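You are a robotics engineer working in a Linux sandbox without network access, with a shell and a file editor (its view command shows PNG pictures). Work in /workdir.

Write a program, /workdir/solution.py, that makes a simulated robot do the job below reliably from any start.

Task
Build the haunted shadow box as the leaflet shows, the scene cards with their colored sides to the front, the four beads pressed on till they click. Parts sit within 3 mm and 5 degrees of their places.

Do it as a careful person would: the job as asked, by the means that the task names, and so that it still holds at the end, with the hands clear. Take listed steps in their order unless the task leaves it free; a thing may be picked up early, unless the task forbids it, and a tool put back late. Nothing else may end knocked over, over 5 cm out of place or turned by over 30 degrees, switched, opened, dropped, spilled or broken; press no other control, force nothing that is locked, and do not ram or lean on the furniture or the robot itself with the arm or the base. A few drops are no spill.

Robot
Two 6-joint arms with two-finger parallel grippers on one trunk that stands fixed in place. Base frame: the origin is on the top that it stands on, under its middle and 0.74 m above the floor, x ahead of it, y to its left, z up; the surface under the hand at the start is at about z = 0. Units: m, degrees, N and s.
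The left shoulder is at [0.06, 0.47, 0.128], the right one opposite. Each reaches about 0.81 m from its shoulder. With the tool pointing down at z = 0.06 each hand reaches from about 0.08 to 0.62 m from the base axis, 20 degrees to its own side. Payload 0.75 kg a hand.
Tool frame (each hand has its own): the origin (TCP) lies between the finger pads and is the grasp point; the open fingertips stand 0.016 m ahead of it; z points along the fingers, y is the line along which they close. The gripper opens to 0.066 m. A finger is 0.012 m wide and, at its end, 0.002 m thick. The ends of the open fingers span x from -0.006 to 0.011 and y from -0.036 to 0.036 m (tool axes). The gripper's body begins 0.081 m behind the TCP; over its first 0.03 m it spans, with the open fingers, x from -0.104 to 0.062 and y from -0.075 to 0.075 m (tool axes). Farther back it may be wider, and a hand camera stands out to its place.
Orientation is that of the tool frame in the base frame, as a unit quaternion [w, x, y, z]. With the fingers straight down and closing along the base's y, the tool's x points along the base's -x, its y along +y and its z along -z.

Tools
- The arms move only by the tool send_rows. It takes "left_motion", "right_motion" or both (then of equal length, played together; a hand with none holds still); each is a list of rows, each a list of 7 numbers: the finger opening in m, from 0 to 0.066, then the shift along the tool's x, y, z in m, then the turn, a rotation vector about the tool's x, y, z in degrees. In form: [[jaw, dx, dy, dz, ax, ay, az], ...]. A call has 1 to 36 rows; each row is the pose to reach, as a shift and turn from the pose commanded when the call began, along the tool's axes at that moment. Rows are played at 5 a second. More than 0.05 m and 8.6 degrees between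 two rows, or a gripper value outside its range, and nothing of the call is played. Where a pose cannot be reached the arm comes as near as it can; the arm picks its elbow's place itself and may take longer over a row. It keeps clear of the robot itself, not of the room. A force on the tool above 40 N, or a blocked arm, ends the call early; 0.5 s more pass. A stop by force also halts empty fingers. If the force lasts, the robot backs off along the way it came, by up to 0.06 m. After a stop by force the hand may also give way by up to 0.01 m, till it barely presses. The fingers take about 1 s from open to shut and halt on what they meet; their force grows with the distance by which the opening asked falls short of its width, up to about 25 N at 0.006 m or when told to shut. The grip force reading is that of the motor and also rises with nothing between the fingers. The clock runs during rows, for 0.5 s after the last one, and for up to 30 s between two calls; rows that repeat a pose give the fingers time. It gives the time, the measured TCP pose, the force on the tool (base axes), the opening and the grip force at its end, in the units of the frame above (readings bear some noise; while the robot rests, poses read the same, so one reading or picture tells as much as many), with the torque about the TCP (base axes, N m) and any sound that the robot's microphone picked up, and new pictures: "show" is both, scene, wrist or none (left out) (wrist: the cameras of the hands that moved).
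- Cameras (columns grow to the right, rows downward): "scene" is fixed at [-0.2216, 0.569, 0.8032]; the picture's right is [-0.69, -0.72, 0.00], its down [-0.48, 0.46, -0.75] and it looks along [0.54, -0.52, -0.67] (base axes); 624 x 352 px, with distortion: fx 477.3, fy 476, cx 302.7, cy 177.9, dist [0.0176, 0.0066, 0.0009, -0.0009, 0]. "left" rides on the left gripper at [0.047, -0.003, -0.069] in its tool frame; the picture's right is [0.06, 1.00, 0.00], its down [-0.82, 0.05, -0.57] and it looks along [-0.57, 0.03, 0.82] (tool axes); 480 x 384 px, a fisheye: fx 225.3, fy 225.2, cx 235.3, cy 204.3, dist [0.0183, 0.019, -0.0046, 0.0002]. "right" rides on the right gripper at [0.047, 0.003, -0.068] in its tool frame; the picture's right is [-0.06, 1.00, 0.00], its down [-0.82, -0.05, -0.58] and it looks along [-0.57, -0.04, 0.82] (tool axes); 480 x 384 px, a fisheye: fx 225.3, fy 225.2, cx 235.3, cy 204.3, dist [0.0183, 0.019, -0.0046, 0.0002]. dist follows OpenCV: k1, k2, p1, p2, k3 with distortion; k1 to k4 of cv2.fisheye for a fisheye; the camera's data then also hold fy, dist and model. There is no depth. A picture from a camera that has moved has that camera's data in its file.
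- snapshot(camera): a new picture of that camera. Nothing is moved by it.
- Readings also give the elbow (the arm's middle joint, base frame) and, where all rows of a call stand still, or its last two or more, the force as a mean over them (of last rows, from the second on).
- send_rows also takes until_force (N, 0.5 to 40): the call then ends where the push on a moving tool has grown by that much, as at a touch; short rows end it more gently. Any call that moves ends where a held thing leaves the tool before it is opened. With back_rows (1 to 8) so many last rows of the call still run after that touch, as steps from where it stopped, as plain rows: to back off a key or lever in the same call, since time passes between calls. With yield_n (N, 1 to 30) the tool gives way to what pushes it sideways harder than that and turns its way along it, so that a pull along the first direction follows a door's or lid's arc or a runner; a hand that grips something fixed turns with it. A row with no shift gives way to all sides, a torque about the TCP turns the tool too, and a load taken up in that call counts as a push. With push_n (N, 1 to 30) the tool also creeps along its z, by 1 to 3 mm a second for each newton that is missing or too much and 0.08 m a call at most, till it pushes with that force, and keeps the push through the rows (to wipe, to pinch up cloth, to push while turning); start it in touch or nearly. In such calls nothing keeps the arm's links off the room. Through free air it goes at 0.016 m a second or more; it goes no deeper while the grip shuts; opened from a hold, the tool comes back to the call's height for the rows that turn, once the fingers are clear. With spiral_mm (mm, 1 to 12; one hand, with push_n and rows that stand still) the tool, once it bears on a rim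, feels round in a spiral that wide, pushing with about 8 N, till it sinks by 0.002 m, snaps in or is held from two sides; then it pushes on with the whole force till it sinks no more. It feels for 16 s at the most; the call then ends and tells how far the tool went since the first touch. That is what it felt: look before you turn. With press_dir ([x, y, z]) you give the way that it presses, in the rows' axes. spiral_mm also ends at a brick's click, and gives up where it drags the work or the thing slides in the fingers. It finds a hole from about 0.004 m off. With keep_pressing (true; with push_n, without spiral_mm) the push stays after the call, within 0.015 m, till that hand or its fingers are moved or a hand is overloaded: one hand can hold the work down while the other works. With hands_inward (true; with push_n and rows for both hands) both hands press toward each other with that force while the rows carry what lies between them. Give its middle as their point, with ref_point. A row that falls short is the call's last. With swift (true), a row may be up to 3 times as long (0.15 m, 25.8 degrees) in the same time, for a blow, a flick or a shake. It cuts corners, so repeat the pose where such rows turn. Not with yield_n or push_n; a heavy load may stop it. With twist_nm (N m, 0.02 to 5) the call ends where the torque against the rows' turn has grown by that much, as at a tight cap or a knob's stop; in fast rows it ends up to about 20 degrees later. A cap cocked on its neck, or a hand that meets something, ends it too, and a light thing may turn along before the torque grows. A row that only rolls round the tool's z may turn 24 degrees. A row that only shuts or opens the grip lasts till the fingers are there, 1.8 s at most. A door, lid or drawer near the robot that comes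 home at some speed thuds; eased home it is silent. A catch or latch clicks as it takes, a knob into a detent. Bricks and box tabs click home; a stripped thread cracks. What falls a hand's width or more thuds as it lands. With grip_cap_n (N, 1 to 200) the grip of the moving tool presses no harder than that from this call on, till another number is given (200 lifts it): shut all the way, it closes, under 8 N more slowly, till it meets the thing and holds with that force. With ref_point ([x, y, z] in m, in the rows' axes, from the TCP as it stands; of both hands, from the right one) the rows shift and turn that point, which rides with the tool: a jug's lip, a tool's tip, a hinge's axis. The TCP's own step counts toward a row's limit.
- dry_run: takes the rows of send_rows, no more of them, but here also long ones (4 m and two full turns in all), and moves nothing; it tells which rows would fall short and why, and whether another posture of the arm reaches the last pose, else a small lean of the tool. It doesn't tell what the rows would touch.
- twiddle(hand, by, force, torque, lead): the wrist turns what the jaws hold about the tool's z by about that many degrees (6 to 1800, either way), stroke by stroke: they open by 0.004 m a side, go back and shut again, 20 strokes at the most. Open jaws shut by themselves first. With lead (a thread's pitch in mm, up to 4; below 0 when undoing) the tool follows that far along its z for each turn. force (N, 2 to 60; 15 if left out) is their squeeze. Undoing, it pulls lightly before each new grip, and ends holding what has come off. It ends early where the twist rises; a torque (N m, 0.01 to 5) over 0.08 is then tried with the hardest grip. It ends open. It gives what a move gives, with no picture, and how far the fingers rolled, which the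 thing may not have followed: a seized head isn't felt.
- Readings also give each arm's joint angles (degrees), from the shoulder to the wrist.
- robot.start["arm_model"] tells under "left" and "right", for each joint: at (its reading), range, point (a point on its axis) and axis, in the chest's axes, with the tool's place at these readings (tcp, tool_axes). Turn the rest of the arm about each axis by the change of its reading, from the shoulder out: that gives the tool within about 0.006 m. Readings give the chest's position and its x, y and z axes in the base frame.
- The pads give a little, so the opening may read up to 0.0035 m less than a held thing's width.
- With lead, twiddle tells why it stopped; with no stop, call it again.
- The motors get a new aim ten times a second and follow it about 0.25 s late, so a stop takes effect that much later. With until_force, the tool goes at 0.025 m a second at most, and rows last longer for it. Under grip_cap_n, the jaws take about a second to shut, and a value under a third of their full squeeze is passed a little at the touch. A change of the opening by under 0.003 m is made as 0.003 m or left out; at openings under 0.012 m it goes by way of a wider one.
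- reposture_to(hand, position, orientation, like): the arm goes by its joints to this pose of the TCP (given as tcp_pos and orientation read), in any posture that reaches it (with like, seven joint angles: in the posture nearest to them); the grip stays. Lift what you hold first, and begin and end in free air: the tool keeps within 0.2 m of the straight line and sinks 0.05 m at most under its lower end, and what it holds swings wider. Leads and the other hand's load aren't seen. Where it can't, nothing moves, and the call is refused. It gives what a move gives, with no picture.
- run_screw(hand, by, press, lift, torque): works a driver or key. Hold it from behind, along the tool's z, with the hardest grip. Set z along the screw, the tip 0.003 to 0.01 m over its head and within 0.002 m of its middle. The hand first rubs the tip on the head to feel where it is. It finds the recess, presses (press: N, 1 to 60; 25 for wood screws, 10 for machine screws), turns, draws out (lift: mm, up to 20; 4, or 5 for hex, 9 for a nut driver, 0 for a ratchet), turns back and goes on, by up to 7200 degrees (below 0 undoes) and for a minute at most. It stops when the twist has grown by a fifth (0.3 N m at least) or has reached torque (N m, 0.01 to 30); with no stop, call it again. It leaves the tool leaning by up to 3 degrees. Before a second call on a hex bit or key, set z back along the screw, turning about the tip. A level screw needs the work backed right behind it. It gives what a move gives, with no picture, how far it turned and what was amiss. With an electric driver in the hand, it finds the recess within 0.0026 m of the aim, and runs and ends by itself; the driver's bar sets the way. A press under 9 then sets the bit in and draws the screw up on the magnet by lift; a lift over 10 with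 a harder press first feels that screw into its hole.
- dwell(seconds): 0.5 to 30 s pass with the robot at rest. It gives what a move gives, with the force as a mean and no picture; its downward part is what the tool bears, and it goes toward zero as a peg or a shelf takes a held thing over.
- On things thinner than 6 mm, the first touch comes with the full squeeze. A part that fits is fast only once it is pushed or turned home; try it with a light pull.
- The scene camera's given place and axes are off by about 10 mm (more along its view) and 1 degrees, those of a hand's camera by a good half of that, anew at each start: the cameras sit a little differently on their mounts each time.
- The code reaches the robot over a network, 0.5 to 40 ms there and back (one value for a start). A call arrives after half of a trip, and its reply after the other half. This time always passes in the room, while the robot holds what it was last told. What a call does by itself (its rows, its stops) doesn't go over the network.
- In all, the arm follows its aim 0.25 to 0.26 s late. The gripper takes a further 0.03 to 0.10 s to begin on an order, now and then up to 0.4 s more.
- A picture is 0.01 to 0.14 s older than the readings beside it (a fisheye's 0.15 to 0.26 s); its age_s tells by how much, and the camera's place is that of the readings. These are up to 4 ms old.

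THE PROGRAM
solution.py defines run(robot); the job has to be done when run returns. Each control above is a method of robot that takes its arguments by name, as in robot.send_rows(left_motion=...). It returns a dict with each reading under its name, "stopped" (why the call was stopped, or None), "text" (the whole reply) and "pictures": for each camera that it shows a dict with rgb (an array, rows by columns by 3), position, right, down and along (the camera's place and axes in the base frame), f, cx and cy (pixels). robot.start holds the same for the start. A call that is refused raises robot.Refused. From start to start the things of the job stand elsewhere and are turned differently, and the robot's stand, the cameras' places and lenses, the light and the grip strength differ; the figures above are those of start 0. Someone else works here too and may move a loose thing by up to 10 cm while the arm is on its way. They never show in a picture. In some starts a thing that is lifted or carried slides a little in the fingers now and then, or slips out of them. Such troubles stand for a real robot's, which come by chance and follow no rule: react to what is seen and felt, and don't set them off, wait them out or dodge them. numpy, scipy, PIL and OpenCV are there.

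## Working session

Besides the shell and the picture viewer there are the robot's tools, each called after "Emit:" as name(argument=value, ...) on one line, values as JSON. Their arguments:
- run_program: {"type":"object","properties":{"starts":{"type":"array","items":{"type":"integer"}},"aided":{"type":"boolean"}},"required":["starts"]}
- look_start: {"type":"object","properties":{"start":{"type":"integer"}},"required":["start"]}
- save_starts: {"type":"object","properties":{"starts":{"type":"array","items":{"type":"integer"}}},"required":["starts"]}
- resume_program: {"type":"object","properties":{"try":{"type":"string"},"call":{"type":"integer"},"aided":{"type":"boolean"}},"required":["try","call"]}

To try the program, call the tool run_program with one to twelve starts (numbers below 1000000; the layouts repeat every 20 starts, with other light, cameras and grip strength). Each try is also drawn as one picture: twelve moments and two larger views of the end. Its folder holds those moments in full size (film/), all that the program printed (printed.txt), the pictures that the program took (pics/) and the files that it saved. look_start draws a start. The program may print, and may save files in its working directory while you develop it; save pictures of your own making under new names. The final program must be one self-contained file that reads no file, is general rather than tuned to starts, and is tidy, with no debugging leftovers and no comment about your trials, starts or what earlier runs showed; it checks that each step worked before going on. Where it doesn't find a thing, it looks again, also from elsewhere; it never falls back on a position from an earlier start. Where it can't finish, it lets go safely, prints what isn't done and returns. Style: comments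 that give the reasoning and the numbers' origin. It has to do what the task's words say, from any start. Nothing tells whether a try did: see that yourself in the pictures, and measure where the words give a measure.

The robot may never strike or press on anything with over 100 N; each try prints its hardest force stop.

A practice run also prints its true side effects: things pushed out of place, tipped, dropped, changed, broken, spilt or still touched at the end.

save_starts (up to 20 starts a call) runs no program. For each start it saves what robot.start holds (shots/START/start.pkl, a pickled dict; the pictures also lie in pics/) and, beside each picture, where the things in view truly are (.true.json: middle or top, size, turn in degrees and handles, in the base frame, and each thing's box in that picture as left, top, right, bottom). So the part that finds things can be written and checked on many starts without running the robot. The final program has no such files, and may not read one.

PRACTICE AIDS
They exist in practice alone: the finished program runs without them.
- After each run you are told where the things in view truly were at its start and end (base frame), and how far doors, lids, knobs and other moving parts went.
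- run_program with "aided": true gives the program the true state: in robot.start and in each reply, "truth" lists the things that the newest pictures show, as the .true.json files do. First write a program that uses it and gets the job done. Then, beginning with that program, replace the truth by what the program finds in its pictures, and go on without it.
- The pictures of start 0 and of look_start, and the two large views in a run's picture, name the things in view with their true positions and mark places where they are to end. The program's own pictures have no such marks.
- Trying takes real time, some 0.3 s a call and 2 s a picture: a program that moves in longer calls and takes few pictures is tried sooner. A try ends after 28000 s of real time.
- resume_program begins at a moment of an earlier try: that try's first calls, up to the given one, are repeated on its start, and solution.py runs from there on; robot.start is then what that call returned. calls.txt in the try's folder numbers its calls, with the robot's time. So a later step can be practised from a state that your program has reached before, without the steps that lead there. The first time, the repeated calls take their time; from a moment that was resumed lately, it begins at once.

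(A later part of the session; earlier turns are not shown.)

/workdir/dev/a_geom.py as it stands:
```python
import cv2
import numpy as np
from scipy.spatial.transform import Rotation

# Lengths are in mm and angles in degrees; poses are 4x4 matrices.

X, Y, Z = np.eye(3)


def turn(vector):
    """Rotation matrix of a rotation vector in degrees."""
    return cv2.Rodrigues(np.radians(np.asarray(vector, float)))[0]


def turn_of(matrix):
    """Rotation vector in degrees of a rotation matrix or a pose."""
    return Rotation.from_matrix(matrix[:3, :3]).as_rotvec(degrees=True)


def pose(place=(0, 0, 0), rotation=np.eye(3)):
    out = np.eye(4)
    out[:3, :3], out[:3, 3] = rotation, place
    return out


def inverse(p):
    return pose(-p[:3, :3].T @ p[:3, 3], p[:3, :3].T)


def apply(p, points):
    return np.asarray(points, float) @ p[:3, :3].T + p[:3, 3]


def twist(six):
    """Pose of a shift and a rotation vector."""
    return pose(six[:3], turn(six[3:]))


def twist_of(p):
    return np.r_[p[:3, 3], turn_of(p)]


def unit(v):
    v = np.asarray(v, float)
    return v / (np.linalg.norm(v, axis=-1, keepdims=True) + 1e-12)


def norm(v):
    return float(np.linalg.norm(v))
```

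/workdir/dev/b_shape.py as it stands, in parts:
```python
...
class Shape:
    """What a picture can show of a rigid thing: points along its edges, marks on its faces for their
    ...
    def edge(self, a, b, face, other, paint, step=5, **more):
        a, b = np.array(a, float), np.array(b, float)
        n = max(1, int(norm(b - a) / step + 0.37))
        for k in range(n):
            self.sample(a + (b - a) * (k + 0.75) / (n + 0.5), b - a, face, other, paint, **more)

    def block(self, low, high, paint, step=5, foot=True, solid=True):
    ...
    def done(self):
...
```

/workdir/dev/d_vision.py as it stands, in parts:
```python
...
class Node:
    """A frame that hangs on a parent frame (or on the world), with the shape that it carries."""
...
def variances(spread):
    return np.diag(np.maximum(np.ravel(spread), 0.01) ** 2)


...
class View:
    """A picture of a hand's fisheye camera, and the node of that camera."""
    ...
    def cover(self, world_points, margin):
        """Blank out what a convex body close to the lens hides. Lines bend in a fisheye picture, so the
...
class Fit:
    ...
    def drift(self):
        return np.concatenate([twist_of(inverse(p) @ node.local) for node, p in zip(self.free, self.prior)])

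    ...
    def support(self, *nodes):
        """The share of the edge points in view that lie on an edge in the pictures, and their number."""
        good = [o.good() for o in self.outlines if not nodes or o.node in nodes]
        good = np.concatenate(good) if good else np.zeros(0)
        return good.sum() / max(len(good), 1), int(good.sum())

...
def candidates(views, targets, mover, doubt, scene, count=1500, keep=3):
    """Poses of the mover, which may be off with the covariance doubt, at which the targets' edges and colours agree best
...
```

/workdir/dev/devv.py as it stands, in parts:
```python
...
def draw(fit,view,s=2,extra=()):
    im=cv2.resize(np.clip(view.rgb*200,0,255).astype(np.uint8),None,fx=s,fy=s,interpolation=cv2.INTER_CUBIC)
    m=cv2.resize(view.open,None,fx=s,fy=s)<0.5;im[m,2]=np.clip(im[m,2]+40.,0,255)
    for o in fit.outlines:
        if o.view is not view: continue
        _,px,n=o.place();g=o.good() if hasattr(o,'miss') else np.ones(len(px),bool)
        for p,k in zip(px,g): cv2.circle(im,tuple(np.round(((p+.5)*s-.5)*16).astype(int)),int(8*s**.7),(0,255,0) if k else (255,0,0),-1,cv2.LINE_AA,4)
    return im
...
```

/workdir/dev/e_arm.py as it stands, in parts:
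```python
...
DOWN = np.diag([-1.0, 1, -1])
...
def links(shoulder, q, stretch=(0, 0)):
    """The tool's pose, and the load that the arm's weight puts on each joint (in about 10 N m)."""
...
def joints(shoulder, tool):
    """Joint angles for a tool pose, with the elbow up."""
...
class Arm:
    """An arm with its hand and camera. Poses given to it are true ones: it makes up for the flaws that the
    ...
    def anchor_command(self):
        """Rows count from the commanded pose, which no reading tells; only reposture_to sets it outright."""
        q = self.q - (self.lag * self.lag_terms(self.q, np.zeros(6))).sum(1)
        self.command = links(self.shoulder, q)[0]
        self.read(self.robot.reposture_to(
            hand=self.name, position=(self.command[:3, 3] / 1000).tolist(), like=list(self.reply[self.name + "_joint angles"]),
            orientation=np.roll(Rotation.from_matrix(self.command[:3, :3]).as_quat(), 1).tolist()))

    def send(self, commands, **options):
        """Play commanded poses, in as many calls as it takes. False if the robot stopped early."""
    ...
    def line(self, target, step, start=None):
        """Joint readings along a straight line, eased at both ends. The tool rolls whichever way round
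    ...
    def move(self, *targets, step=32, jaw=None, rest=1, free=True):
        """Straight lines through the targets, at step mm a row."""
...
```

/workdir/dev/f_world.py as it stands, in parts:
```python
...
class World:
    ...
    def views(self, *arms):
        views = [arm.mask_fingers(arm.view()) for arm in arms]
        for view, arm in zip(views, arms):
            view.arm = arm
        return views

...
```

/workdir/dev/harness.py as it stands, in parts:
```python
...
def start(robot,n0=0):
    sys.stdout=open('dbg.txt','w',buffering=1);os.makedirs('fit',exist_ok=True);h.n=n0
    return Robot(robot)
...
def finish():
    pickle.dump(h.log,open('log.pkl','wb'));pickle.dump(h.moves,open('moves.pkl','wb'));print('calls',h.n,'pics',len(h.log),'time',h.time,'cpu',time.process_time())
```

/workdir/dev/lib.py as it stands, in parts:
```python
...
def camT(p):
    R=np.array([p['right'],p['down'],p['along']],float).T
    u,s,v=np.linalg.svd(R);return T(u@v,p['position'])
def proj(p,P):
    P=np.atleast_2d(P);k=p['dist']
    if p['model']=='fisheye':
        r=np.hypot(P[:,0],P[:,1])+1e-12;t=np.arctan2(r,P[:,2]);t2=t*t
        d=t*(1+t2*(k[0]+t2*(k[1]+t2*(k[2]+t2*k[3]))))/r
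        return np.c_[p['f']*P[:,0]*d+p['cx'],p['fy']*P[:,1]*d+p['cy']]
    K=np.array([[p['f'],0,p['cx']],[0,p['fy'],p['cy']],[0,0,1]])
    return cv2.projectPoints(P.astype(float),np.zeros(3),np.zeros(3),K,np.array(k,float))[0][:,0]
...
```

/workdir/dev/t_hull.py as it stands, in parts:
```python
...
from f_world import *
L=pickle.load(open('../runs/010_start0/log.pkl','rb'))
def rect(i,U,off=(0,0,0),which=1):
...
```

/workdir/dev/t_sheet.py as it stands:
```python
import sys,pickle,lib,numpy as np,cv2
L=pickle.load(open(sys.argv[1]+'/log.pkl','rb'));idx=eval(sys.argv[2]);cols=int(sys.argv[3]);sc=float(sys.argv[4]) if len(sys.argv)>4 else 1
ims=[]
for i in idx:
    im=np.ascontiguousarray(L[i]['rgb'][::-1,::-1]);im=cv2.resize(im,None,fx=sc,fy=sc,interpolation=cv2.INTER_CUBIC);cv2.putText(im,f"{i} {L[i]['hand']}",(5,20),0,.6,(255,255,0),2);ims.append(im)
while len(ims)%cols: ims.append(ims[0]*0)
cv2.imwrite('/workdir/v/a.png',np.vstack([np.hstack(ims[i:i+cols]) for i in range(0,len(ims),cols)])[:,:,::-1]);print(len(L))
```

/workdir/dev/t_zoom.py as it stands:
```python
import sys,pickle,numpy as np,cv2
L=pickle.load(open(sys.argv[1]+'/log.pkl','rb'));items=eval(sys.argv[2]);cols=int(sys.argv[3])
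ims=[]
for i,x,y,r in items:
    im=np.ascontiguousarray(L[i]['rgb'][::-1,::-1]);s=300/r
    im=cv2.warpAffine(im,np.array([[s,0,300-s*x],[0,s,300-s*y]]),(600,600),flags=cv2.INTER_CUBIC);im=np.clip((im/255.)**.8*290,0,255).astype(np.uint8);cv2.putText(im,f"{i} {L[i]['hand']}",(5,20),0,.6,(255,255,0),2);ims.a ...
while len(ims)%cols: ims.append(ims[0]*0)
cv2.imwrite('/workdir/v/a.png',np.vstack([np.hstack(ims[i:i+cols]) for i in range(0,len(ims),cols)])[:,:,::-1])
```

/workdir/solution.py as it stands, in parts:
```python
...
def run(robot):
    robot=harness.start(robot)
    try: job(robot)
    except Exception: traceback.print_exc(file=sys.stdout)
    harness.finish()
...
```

View /workdir/v/a.png

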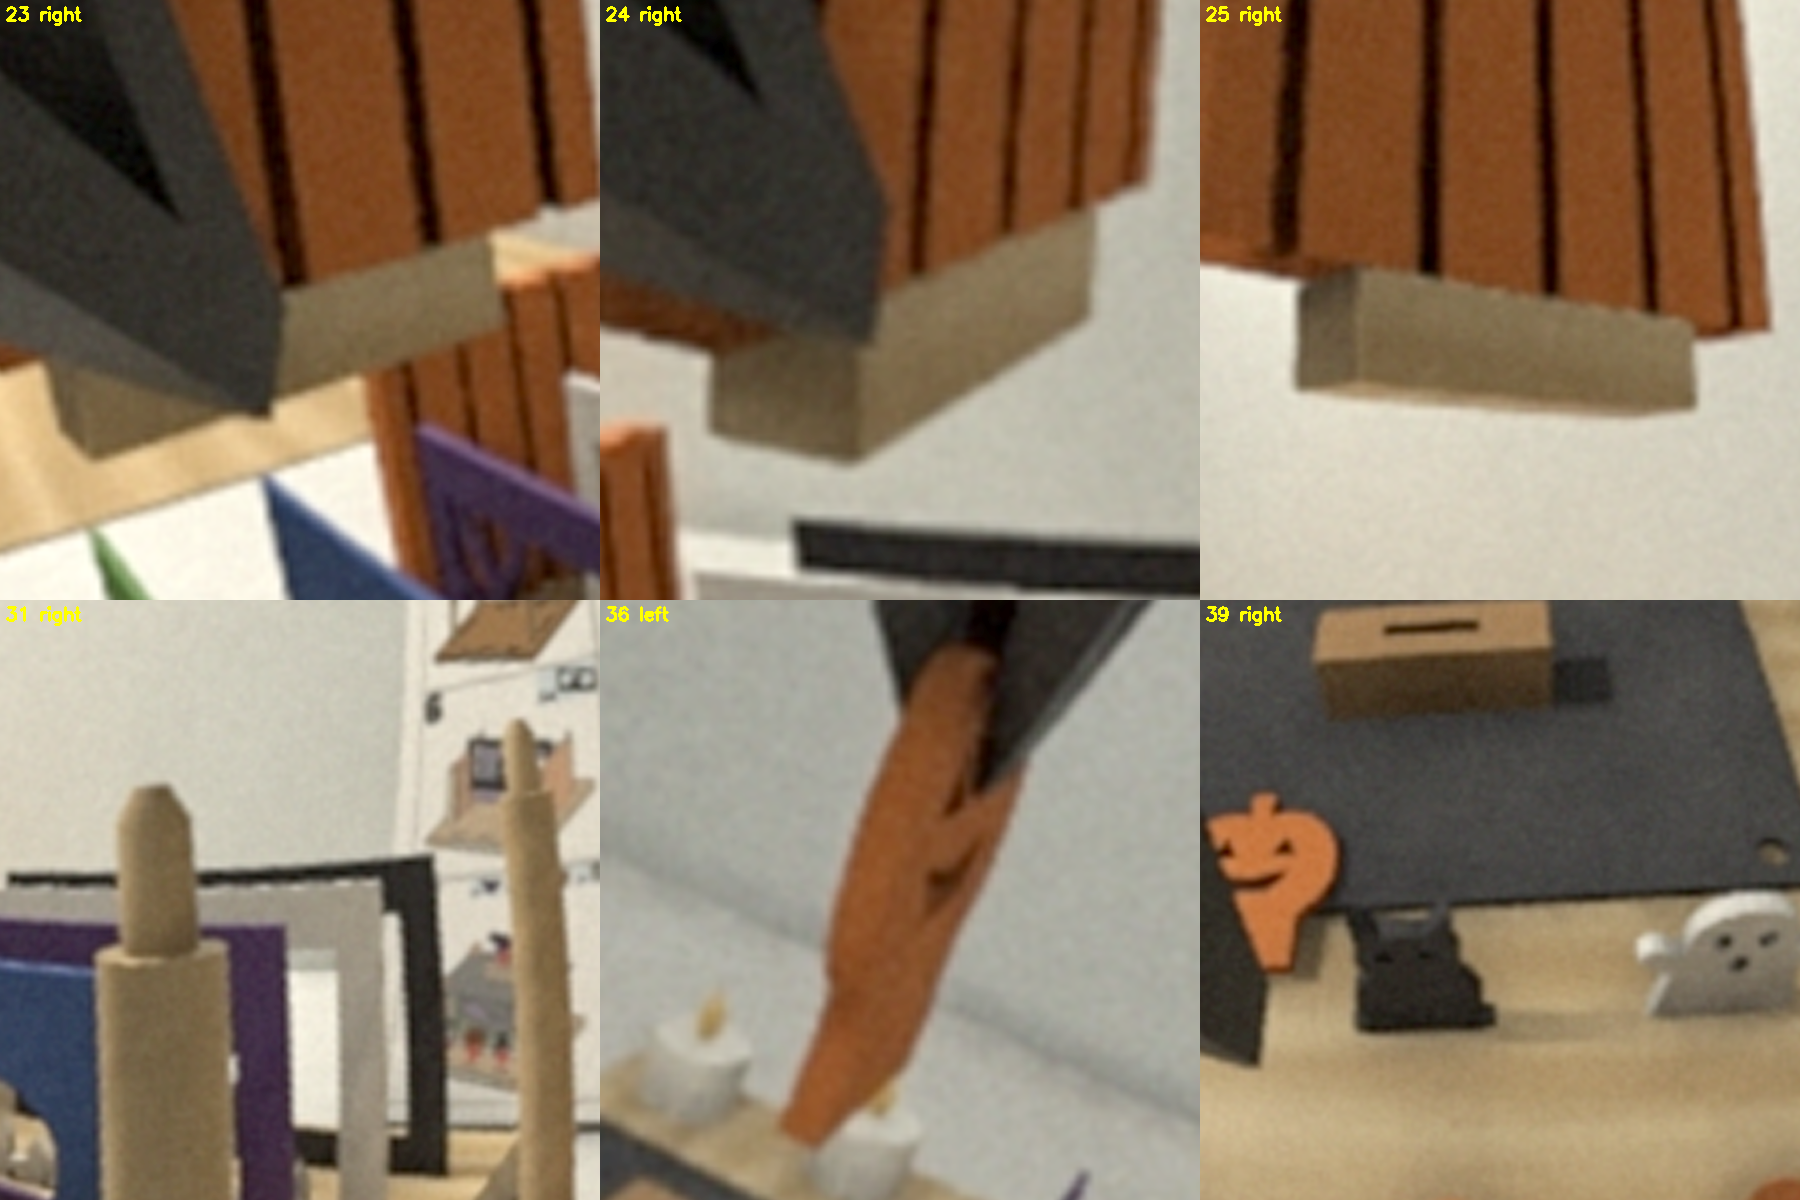

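```bash
cd /workdir/dev; cat > t_ten.py <<'E'
import pickle,lib,cv2,devv,c_parts
from f_world import *
L=pickle.load(open('../runs/010_start0/log.pkl','rb'))
def mk(i):
    p=L[i];cam=Node('cam',p['cam'].copy());v=View(p,cam);k=0 if p['hand']=='left' else 1
    fs=[m for n,m in p['poses'] if n=='finger'][2*k:2*k+2]
    for f,s in zip(fs,(-1,1)): v.cover(apply(f,FINGER*[1,s,1]),2)
    return v
g=dict(tx=30,ty=7,tz=13,wx=50,wy=7,gw=1.8)
def shape(g):
    s=Shape();s.block((-g['tx'],-g['ty'],-g['tz']),(g['tx'],g['ty'],0.0),'any',2.5)
    s.rows=[r for r in s.rows if r[2]<-.1]
    s.block((-g['wx'],-g['wy'],0),(g['wx'],g['wy'],110),'orange',4)
    for x in range(-40,41,20):
        for k in (-1,1): s.edge((x+g['gw']*k,-g['wy'],5),(x+g['gw']*k,-g['wy'],95),-Y,-k*X,'orange',8,dark=1)
    return s.done()
ws=[];fits=[]
for i in (23,24,25):
    v=mk(i);w=Node('wall',[m for n,m in L[i]['poses'] if n=='wall'][0].copy(),None,shape(g));ws.append(w)
    cov=variances([5,5,5,3,3,3]);f=Fit([v],[w],[w],cov,[w]);w.local=candidates([v],[w],w,cov,[w])[0];f.run();print(f.support(),f.drift());fits.append(f)
def build(g):
    s=shape(g)
    for w in ws:w.shape=s
devv.ba(fits,build,g,['tx','ty','tz','wy','gw'])
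cv2.imwrite('/workdir/v/a.png',np.hstack([devv.draw(f,f.views[0],3)[::-1,::-1][:900,200:950] for f in fits])[:,:,::-1])
E
python3 t_ten.py
```

```text
(np.float64(0.6836158192090396), 121) [11.3   7.81  0.26 -4.87  3.33  9.19]
(np.float64(0.22727272727272727), 50) [ 1.27 12.41  1.3  -4.43  0.5   7.48]
(np.float64(0.5047021943573667), 161) [16.1  21.38  8.11 -1.97  2.55  3.22]
rms 0.32 tx=29.93±0.23 ty=6.45±0.23 tz=12.91±0.21 wy=6.46±0.14 gw=1.73±0.06
```

View /workdir/v/a.png

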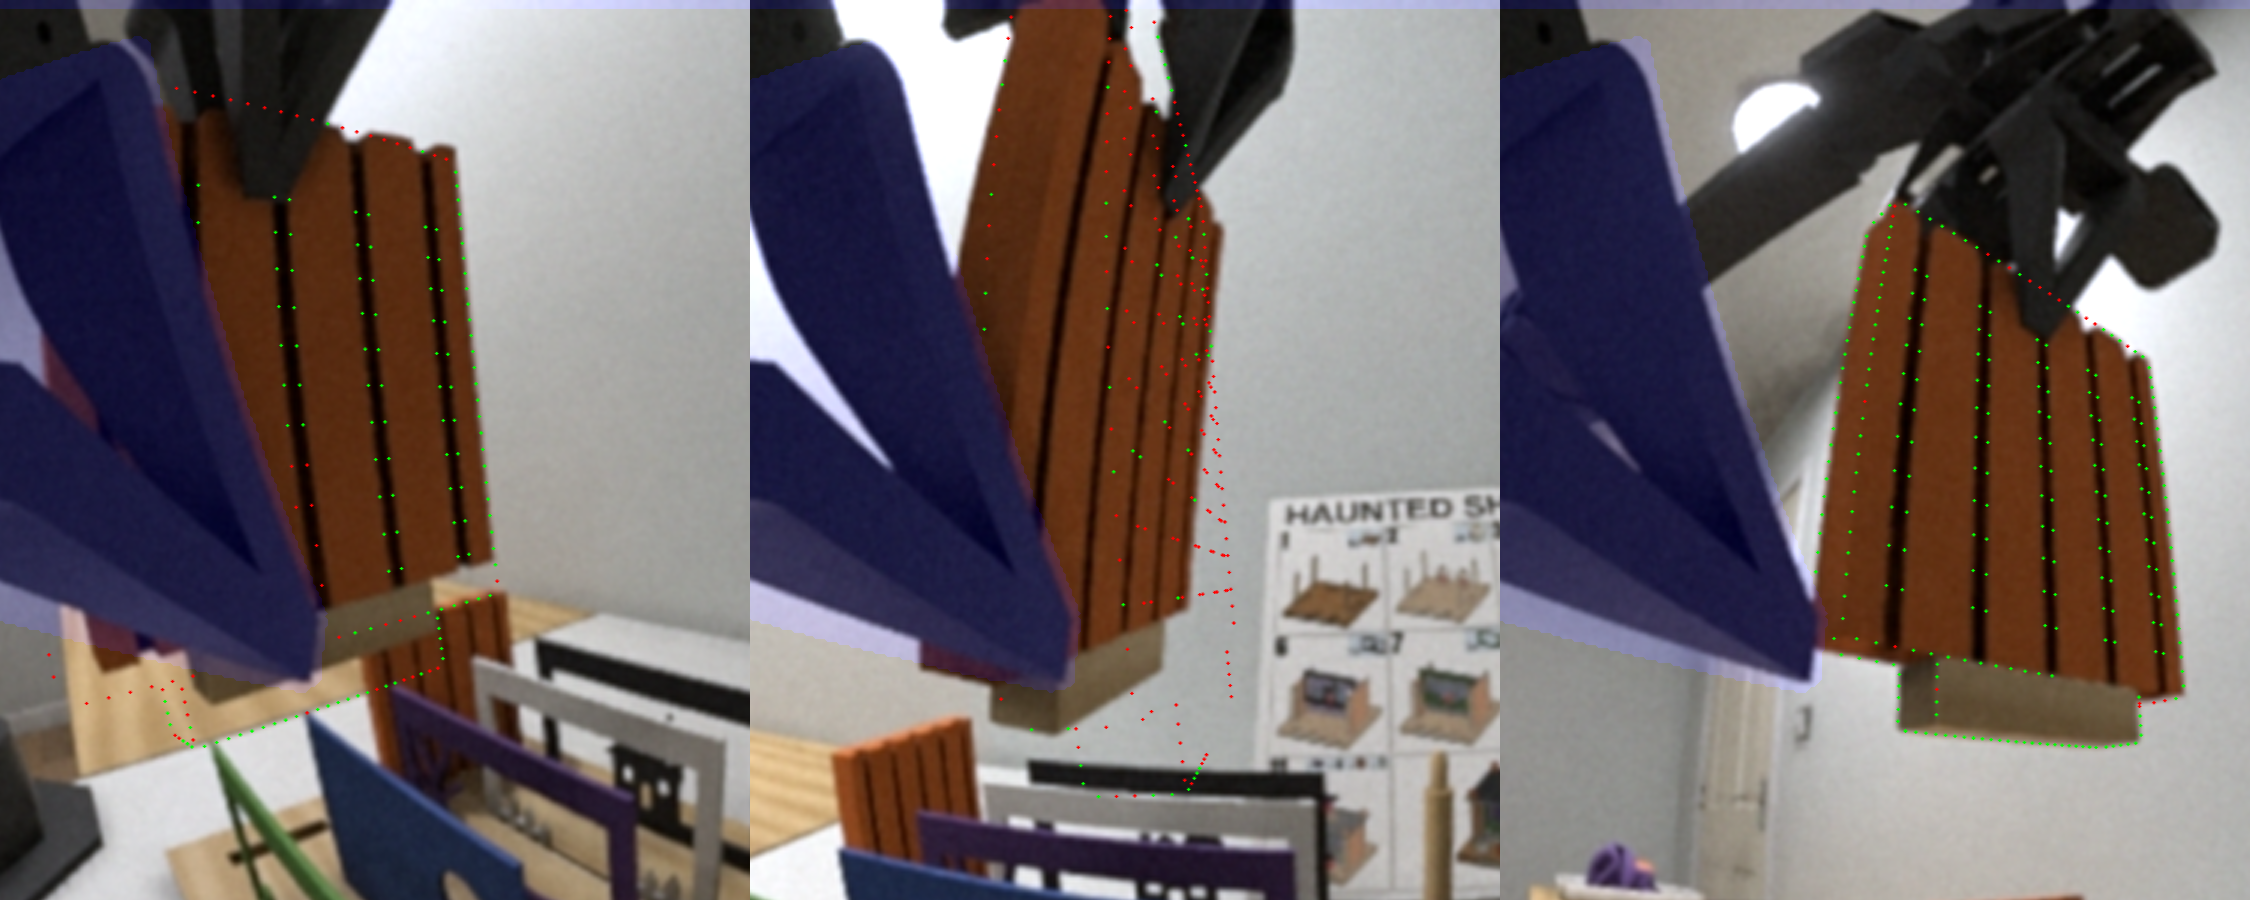

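```bash
cd /workdir
cat > solution.py <<'E'
import sys; sys.path.insert(0,'/workdir/dev')
import harness,traceback,pickle
from f_world import *
def run(robot):
    robot=harness.start(robot)
    try: job(robot)
    except Exception: traceback.print_exc(file=sys.stdout)
    harness.finish()
def job(robot):
    R=Arm(robot,'right');R.anchor_command()
    R.move(pose((300,-200,260),DOWN));R.move(pose((300,-200,240),DOWN),step=8)
    out=[]
    rad=unit([240,270,0]);tan=np.cross(Z,rad)
    def series(name,n,d,rows=1,rest=0):
        for k in range(n):
            c=R.command
            R.send([pose(np.array(d)*(j+1)/rows)@c for j in range(rows)]+[pose(np.array(d))@c]*rest)
            out.append((name,joints(R.shoulder,R.command),R.q.copy(),R.command.copy(),links(R.shoulder,R.q)[0],R.reply['right_ft_force'],R.reply['time']))
    series('still',10,0*Z)
    series('still5',6,0*Z,5)
    series('down.4',20,-.4*Z)
    series('down2',12,-2*Z,2,1)
    series('tan.3',25,.3*tan)
    series('tan-.3',25,-.3*tan)
    series('rad.4',25,.4*rad)
    series('rad-.4',30,-.4*rad)
    series('down3x6',10,-3*Z,6,2)
    series('up1',25,1*Z)
    pickle.dump(out,open('fine.pkl','wb'))
E
```

```text
(no output)
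```

Emit:
run_program(starts=[0])

```text
start 0: the program ran to its end; ended at 166 s after 191 calls; force stops 0; side effects: none; picture: runs/011_start0/film.png
truly, at the start (base frame, m): shadow box base middle [0.336, -0.047, 0.073], turned -86.0 degrees; grooved wall middle [0.261, 0.33, 0.067], turned -90.0 degrees; grooved wall middle [0.385, 0.33, 0.067], turned -90.0 degrees; white scene card middle [0.371, 0.195, 0.059], turned -90.0 degrees; green scene card middle [0.231, 0.195, 0.059], turned -90.0 degrees; black scene card middle [0.415, 0.195, 0.059], turned -90.0 degrees; purple scene card middle [0.323, 0.195, 0.059], turned -90.0 degrees; blue scene card middle [0.277, 0.195, 0.059], turned -90.0 degrees; battery candle middle [0.364, -0.415, 0.041], turned -82.0 degrees; battery candle middle [0.432, -0.406, 0.041], turned -82.0 degrees; shadow box roof middle [0.372, -0.277, 0.032], turned -82.0 degrees; ghost figure middle [0.283, -0.351, 0.032], turned -82.0 degrees; pumpkin figure middle [0.266, -0.226, 0.03], turned -82.0 degrees; cat figure middle [0.275, -0.288, 0.034], turned -82.0 degrees; bat figure middle [0.292, -0.418, 0.027], turned -82.0 degrees; cap bead middle [0.217, -0.242, 0.028], turned 98.0 degrees
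truly, at the end (base frame, m): shadow box base middle [0.336, -0.047, 0.073], turned -86.0 degrees; grooved wall middle [0.261, 0.33, 0.067], turned -90.0 degrees; grooved wall middle [0.385, 0.33, 0.067], turned -90.0 degrees; white scene card middle [0.371, 0.195, 0.059], turned -90.0 degrees; green scene card middle [0.231, 0.195, 0.059], turned -90.0 degrees; black scene card middle [0.415, 0.195, 0.059], turned -90.0 degrees; purple scene card middle [0.323, 0.195, 0.059], turned -90.0 degrees; blue scene card middle [0.277, 0.195, 0.059], turned -90.0 degrees; battery candle middle [0.364, -0.415, 0.041], turned -82.0 degrees; battery candle middle [0.432, -0.406, 0.041], turned -82.0 degrees; shadow box roof middle [0.372, -0.277, 0.032], turned -82.0 degrees; ghost figure middle [0.283, -0.351, 0.032], turned -82.0 degrees; pumpkin figure middle [0.266, -0.226, 0.03], turned -82.0 degrees; cat figure middle [0.275, -0.288, 0.034], turned -82.0 degrees; bat figure middle [0.292, -0.418, 0.027], turned -82.0 degrees; cap bead middle [0.217, -0.242, 0.028], turned 98.0 degrees
```

```bash
cd /workdir/dev; sed -n 98,107p lib.py; cat > t_fine.py <<'E'
import pickle,numpy as np,cv2
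from a_geom import *
o=pickle.load(open('../runs/011_start0/fine.pkl','rb'))
rad=unit([240,270,0]);tan=np.cross(Z,rad);B=np.array([rad,tan,Z])
C=np.array([B@r[3][:3,3] for r in o]);M=np.array([B@r[4][:3,3] for r in o]);dq=np.array([r[2]-r[1] for r in o]);F=np.array([B@r[5] for r in o])
W=np.full((1300,1900,3),255,np.uint8)
def pl(k,ys,name,H=140):
    lo=min(y.min() for y in ys);hi=max(y.max() for y in ys)
    for y,c in zip(ys,((0,0,255),(255,0,0),(0,150,0))):
        P=np.c_[60+np.arange(len(y))*9.7,k*H+H-8-(y-lo)/(hi-lo+1e-9)*(H-16)].astype(np.int32);cv2.polylines(W,[P],False,c,1,cv2.LINE_AA)
        for p in P:cv2.circle(W,tuple(p),2,c,-1)
    cv2.putText(W,f'{name} {lo:.2f}..{hi:.2f}',(2,k*H+14),0,.5,(0,0,0));cv2.line(W,(0,k*H),(1900,k*H),(200,200,200))
for k,n in enumerate(('rad','tan','z')): pl(k,[(M-C)[:,k]],'meas-cmd '+n)
pl(3,[C[:,0]-C[0,0],M[:,0]-M[0,0]],'rad');pl(4,[C[:,1]-C[0,1],M[:,1]-M[0,1]],'tan')
for k,j in enumerate((0,1,2,4)): pl(5+k,[dq[:,j]],'dq%d'%j)
last=None
for i,r in enumerate(o):
    if r[0]!=last: x=int(60+i*9.7);cv2.line(W,(x,0),(x,1300),(180,180,180));cv2.putText(W,r[0],(x,1290),0,.5,(0,0,0));last=r[0]
cv2.imwrite('/workdir/v/a.png',W)
E
python3 t_fine.py
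```

```text
def plot(series,path,cols=3,size=(560,300)):
    W=np.full((size[1]*(-(-len(series)//cols)),size[0]*cols,3),255,np.uint8)
    for i,(title,x,y,*rest) in enumerate(series):
        x=np.array(x,float);y=np.array(y,float);ox,oy=i%cols*size[0],i//cols*size[1]
        X=(ox+40+(x-x.min())/(np.ptp(x)+1e-9)*(size[0]-60)).astype(int);Y=(oy+size[1]-25-(y-y.min())/(np.ptp(y)+1e-9)*(size[1]-55)).astype(int)
        for a,b in zip(X,Y):cv2.circle(W,(a,b),2,(200,0,0),-1)
        if rest:cv2.polylines(W,[np.c_[X,Y].astype(np.int32)],False,(180,180,180))
        cv2.putText(W,f'{title} x[{x.min():.2f},{x.max():.2f}] y[{y.min():.2f},{y.max():.2f}]',(ox+5,oy+15),0,0.5,(0,0,0))
        cv2.rectangle(W,(ox,oy),(ox+size[0],oy+size[1]),(0,0,0))
    cv2.imwrite(path,W)
```

View /workdir/v/a.png

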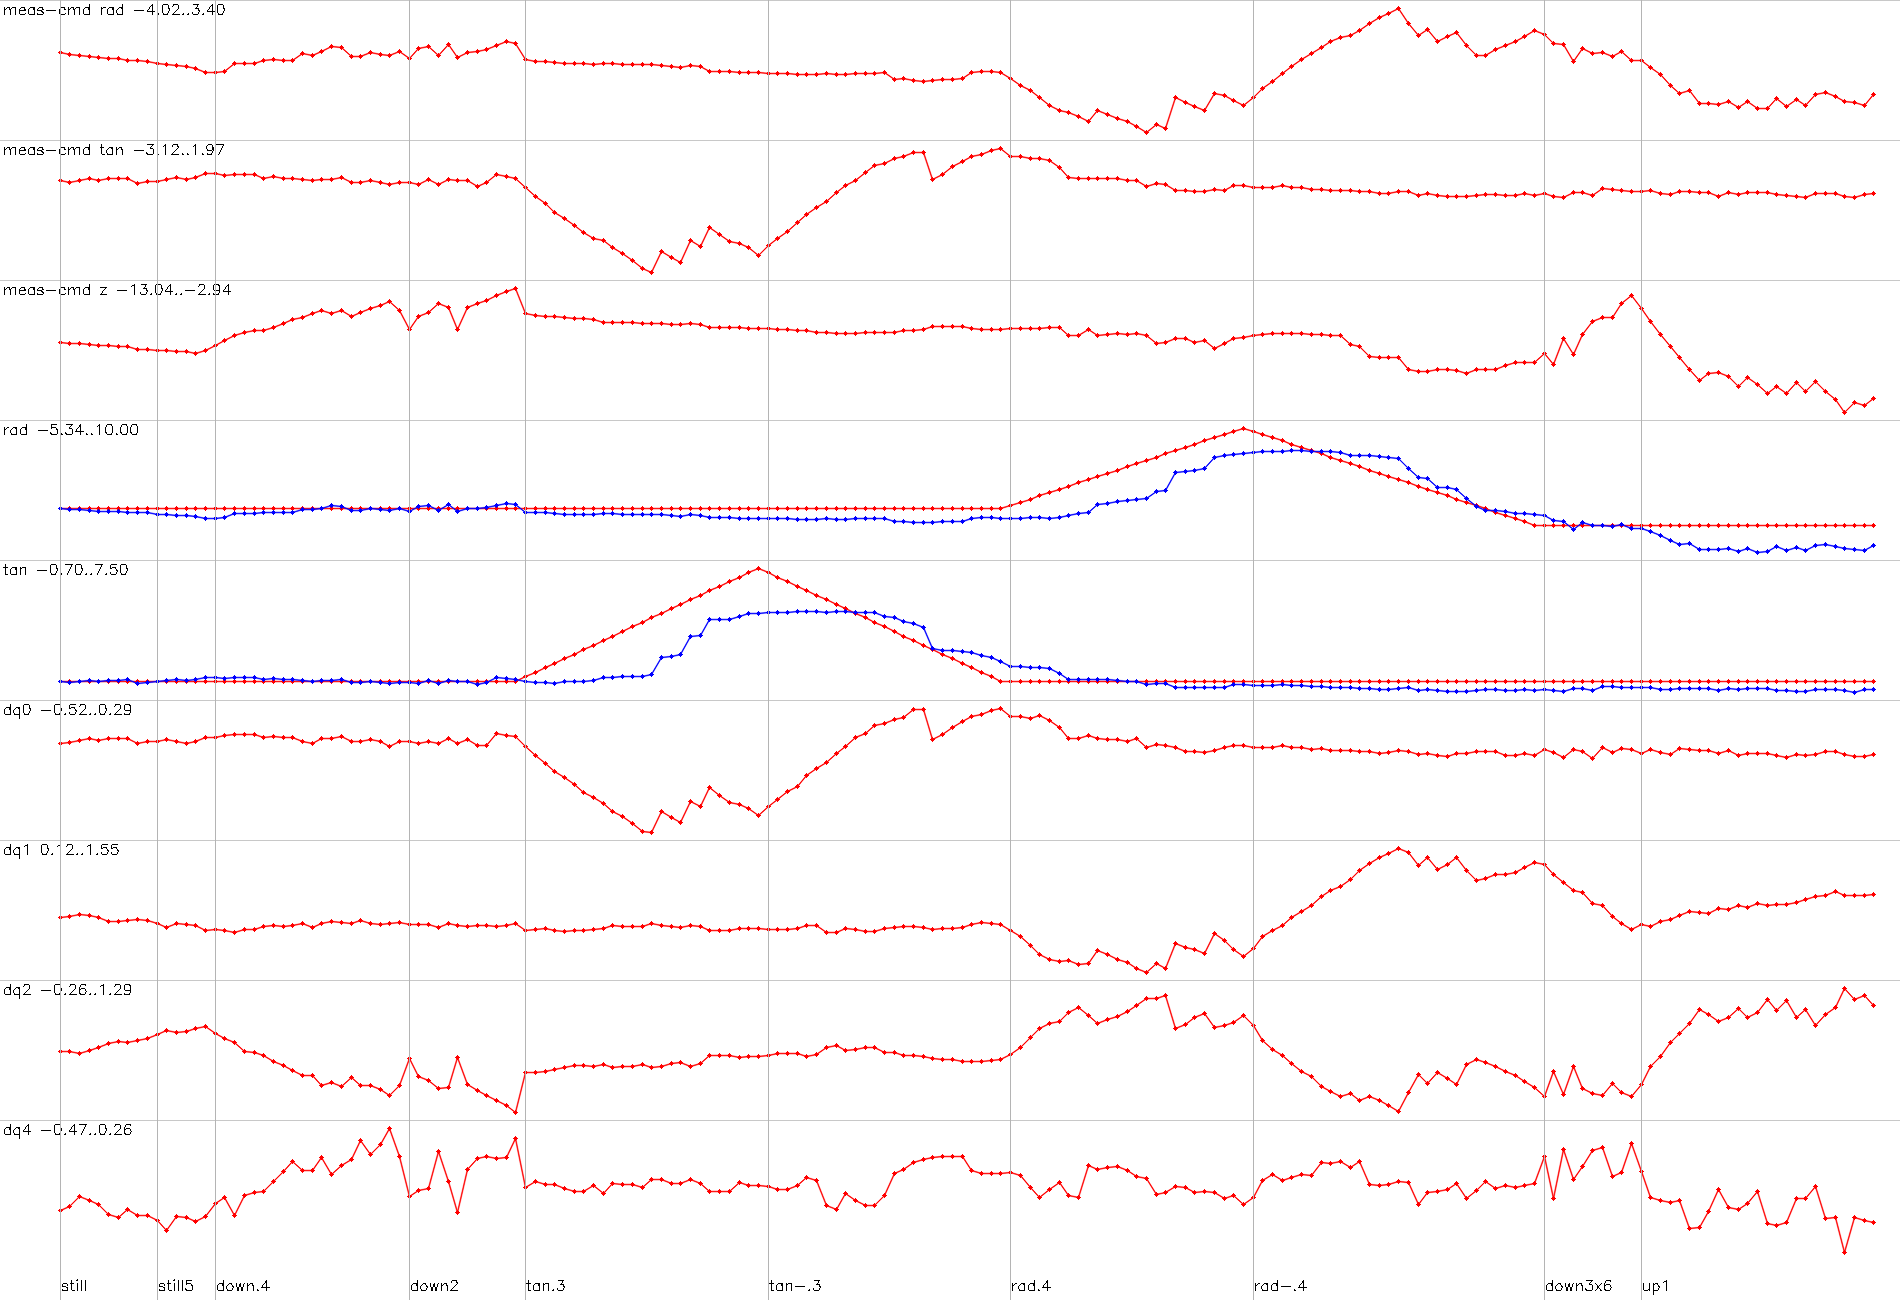

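```bash
cd /workdir/dev; cat > t_leaf.py <<'E'
import pickle,lib,cv2,json,numpy as np,glob
ims=[]
for s in range(20):
    d=pickle.load(open(f'../shots/{s}/start.pkl','rb'));p=d['pictures']['scene'];im=p['rgb'].copy()
    C=lib.camT(p)
    def pr(P): return lib.proj(p,lib.ap(lib.inv(C),np.array(P,float)/1000))
    q=pr([(485,190,0),(485,-245,0),(570,-245,280),(570,190,280)])
    cv2.polylines(im,[q.astype(np.int32)],True,(255,0,0),1)
    im=im[:300,100:480].copy();cv2.putText(im,str(s),(5,20),0,.6,(255,255,0),2);ims.append(im)
cv2.imwrite('/workdir/v/a.png',np.vstack([np.hstack(ims[i:i+5]) for i in range(0,20,5)])[:,:,::-1])
E
python3 t_leaf.py
```

```text
(no output)
```

View /workdir/v/a.png

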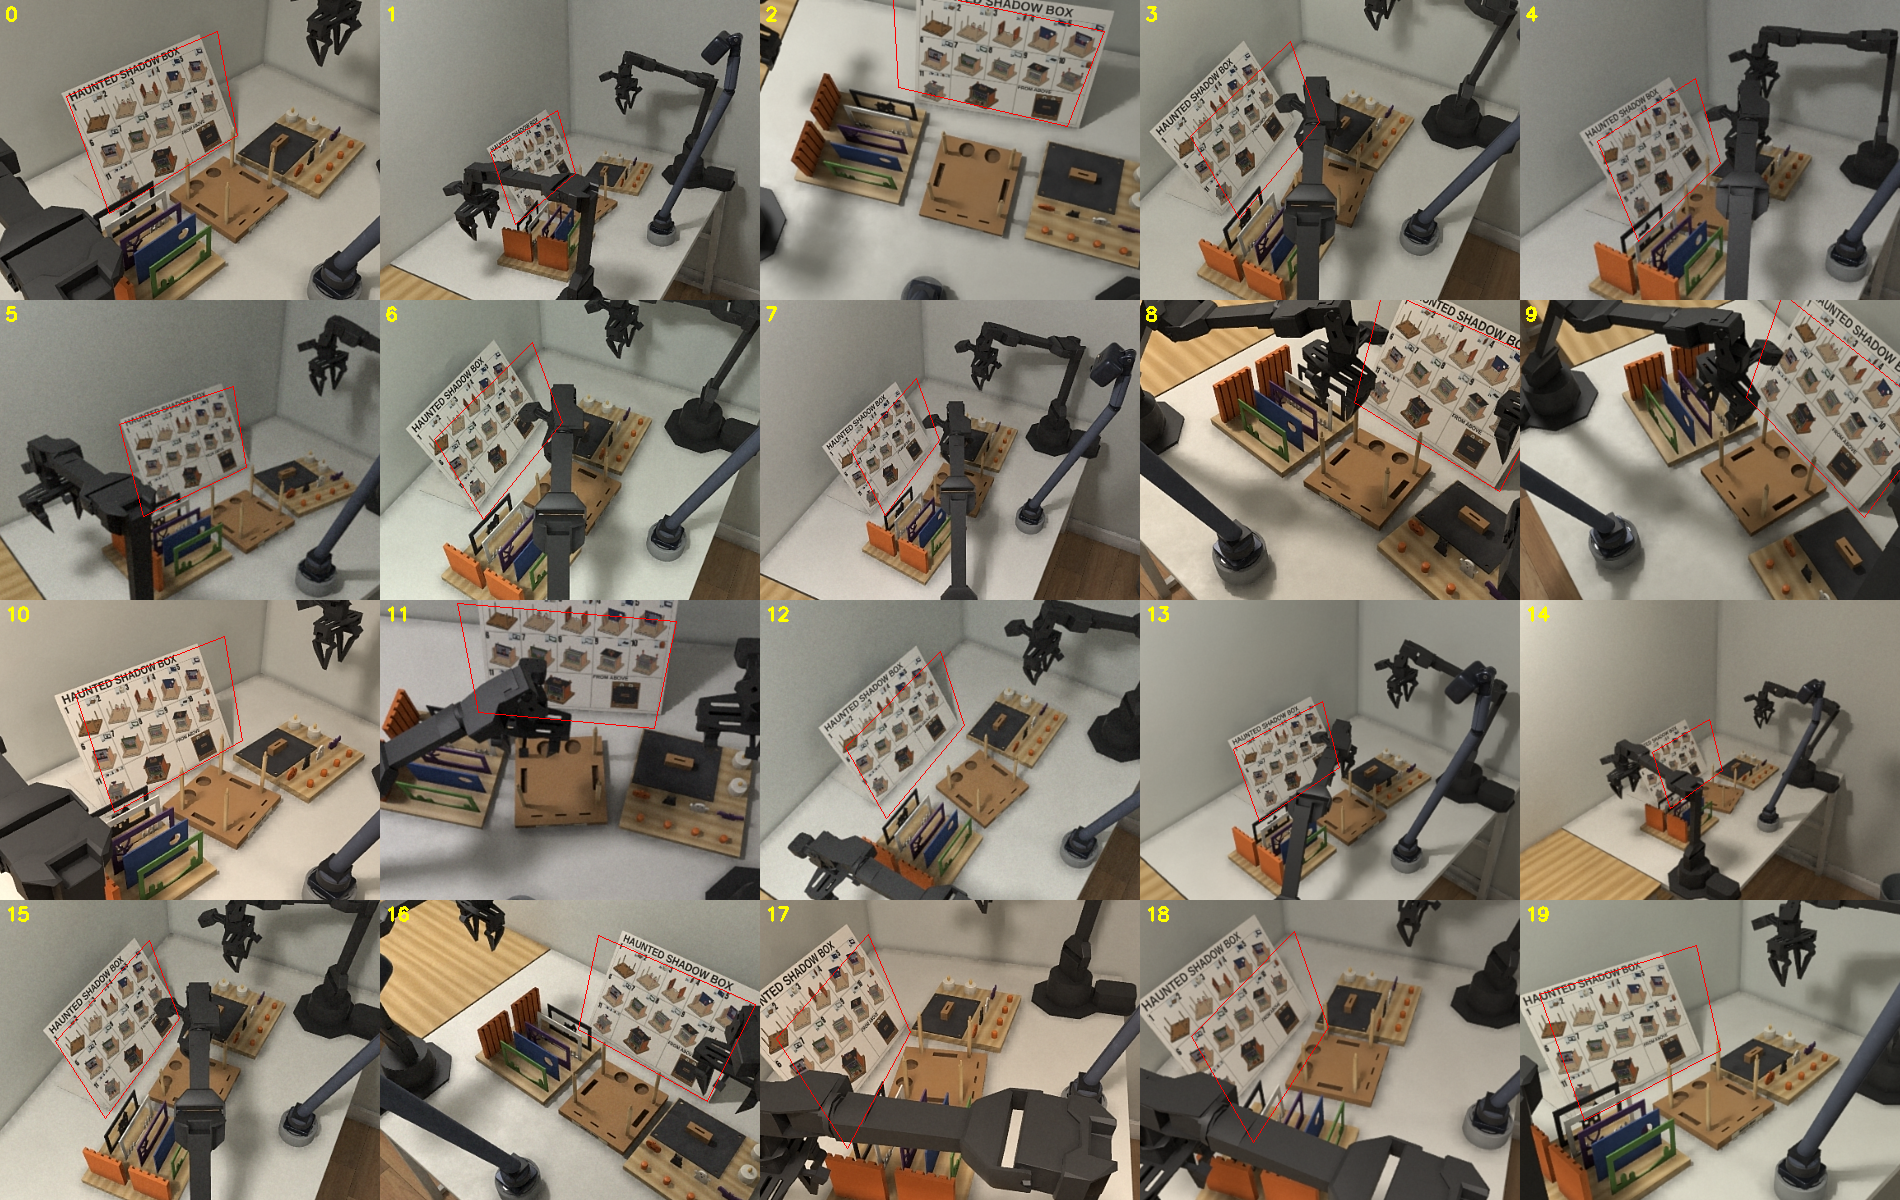

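```bash
cd /workdir/dev; cat > t_leaf2.py <<'E'
import pickle,lib,cv2,json,numpy as np,glob
from f_world import *
from scipy.optimize import minimize
L=pickle.load(open('../runs/010_start0/log.pkl','rb'))
# triangulate leaflet plane from hand views by photo-consistency
def grid(x,us,vs):
    u,v=np.meshgrid(us,vs);P=np.stack([v*np.sin(np.radians(x[3])),u,v*np.cos(np.radians(x[3]))],-1)
    return P@turn(x[2]*Z).T+[x[0],x[1],0]
def samp(p,C,P):
    q=lib.proj(p,lib.ap(lib.inv(C),P.reshape(-1,3)/1000)).reshape(*P.shape[:2],2).astype(np.float32)
    g=cv2.remap(p['rgb'].mean(2).astype(np.float32),q[...,0],q[...,1],cv2.INTER_LINEAR);return g
def hp(g,s=1.): g=cv2.GaussianBlur(g,(0,0),s)-cv2.GaussianBlur(g,(0,0),5*s);g=np.clip(g,-25,25);return (g-g.mean())/(g.std()+1e-6)
def cam(i): C=L[i]['cam'].copy();C[:3,3]/=1000;return C
us=np.arange(230,-260,-3.);vs=np.arange(320,0,-3.)
best=None
def f(x): P=grid([x[0],0,x[1],x[2]],us,vs);a=[hp(samp(L[i],cam(i),P)) for i in (10,30,36)];return -(a[0]*a[1]+a[1]*a[2]+a[0]*a[2]).mean()
r=min((minimize(f,[x0,0,t],method='Nelder-Mead',options=dict(initial_simplex=np.array([x0,0,t])+np.vstack([[0,0,0],np.diag([10,3,3])]))) for x0 in (485,520) for t in (12,20)),key=lambda r:r.fun);print(r.x,r.fun)
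x0=np.array([r.x[0],0,r.x[1],r.x[2]]);P=grid(x0,us,vs);T=[samp(L[i],cam(i),P) for i in (10,30,36)];cv2.imwrite('/workdir/v/a.png',cv2.resize(np.hstack(T),None,fx=3,fy=3))
us2=us[(us<190)&(us>-200)];vs2=vs[(vs<270)&(vs>20)];t=hp(samp(L[36],cam(36),grid(x0,us2,vs2)),1.5)
for s in range(20):
    d=pickle.load(open(f'../shots/{s}/start.pkl','rb'));p=d['pictures']['scene'];C=lib.camT(p)
    tr=json.load(open(glob.glob(f'../shots/{s}/**/*scene.true.json',recursive=True)[0]));tr=tr if isinstance(tr,list) else list(tr.values())[0]
    g=lambda x:-(hp(samp(p,C,grid([x[0],x[1],x[2],x0[3]],us2,vs2)),1.5)*t).mean()
    b=min(((g([x,y,0]),x,y) for x in range(450,600,10) for y in range(-60,70,10)));r=minimize(g,[b[1],b[2],0.],method='Nelder-Mead',options=dict(initial_simplex=np.array([b[1],b[2],0])+np.vstack([[0,0,0],np.diag([5,5,3])])))
    c=lambda n:np.mean([q['centre'][0]*1000 for q in tr if n in q['name']] or [np.nan])
    print(s,r.x.round(0),round(r.fun,2),'base',round(r.x[0]-c('base')),'rack',np.round(r.x[0]-c('card')),'roof',np.round(r.x[0]-c('roof')))
E
python3 t_leaf2.py
```

```text
[508.63376978  -4.11045792  27.78515941] -0.4618785083293915[ WARN:0@5.797] global loadsave.cpp:1063 imwrite_ Unsupported depth image for selected encoder is fallbacked to CV_8U.
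Traceback (most recent call last):
  File "/workdir/dev/t_leaf2.py", line 26, in <module>
    print(s,r.x.round(0),round(r.fun,2),'base',round(r.x[0]-c('base')),'rack',np.round(r.x[0]-c('card')),'roof',np.round(r.x[0]-c('roof')))
                                                            ~^^^^^^^^
  File "/workdir/dev/t_leaf2.py", line 25, in <lambda>
    c=lambda n:np.mean([q['centre'][0]*1000 for q in tr if n in q['name']] or [np.nan])
                                                     ^^
TypeError: 'float' object is not iterable
```

```bash
cd /workdir/dev; python3 -c "
import json,glob
t=json.load(open(glob.glob('../shots/0/**/*scene.true.json',recursive=True)[0]));print({k:(v if not isinstance(v,list) else v[:2]) for k,v in t.items()})"; sed -i 's/list(tr.values())\[0\]/[v for v in tr.values() if isinstance(v,list) and v and isinstance(v[0],dict)][0]/' t_leaf2.py; python3 t_leaf2.py 2>&1 | tail -21
```

```text
{'time_s': 0.0, 'things': [{'name': 'shadow box base', 'centre': [0.336, -0.047, 0.073], 'size': [0.2, 0.21, 0.146], 'yaw': -86.0, 'tilt': 0, 'foot_top_z': [0.0, 0.146], 'box': [269, 127, 389, 244]}, {'name': 'grooved wall', 'centre': [0.261, 0.33, 0.067], 'size': [0.014, 0.1, 0.124], 'yaw': -90.0, 'tilt': 0, 'foot_top_z': [0.006, 0.129], 'box': [214, 276, 239, 324]}]}
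[508.63376978  -4.11045792  27.78515941] -0.4618785083293915
0 [505.  -3.   2.] -0.68 base 169 rack 182.0 roof 133.0
1 [517. -57.   4.] -0.45 base 177 rack 195.0 roof 147.0
2 [490. -19.   5.] -0.67 base 201 rack 167.0 roof 126.0
3 [570.  26.   5.] -0.69 base 278 rack 246.0 roof 201.0
4 [550. -34.   3.] -0.7 base 168 rack 177.0 roof 124.0
5 [523. -34.   4.] -0.69 base 230 rack 200.0 roof 158.0
6 [555.  -0.   5.] -0.66 base 259 rack 231.0 roof 175.0
7 [545.  29.  -4.] -0.68 base 256 rack 222.0 roof 176.0
8 [531.  35.  -4.] -0.67 base 202 rack 208.0 roof 162.0
9 [528.  41.  -4.] -0.66 base 175 rack 205.0 roof 149.0
10 [509.  36.   1.] -0.66 base 177 rack 189.0 roof 133.0
11 [543.   4.   2.] -0.56 base 228 rack 223.0 roof 164.0
12 [552.  -1.  -2.] -0.68 base 209 rack 178.0 roof 128.0
13 [534. -32.   2.] -0.69 base 247 rack 205.0 roof 164.0
14 [584.  28.   2.] -0.41 base 274 rack 261.0 roof 206.0
15 [507. -16.   0.] -0.67 base 184 rack 178.0 roof 132.0
16 [523.  16.  -2.] -0.62 base 213 rack 200.0 roof 169.0
17 [563. -50.  -8.] -0.53 base 230 rack 240.0 roof 184.0
18 [611. -46.  -5.] -0.58 base 241 rack 231.0 roof 188.0
19 [536.  31.   4.] -0.67 base 239 rack 212.0 roof 171.0
```

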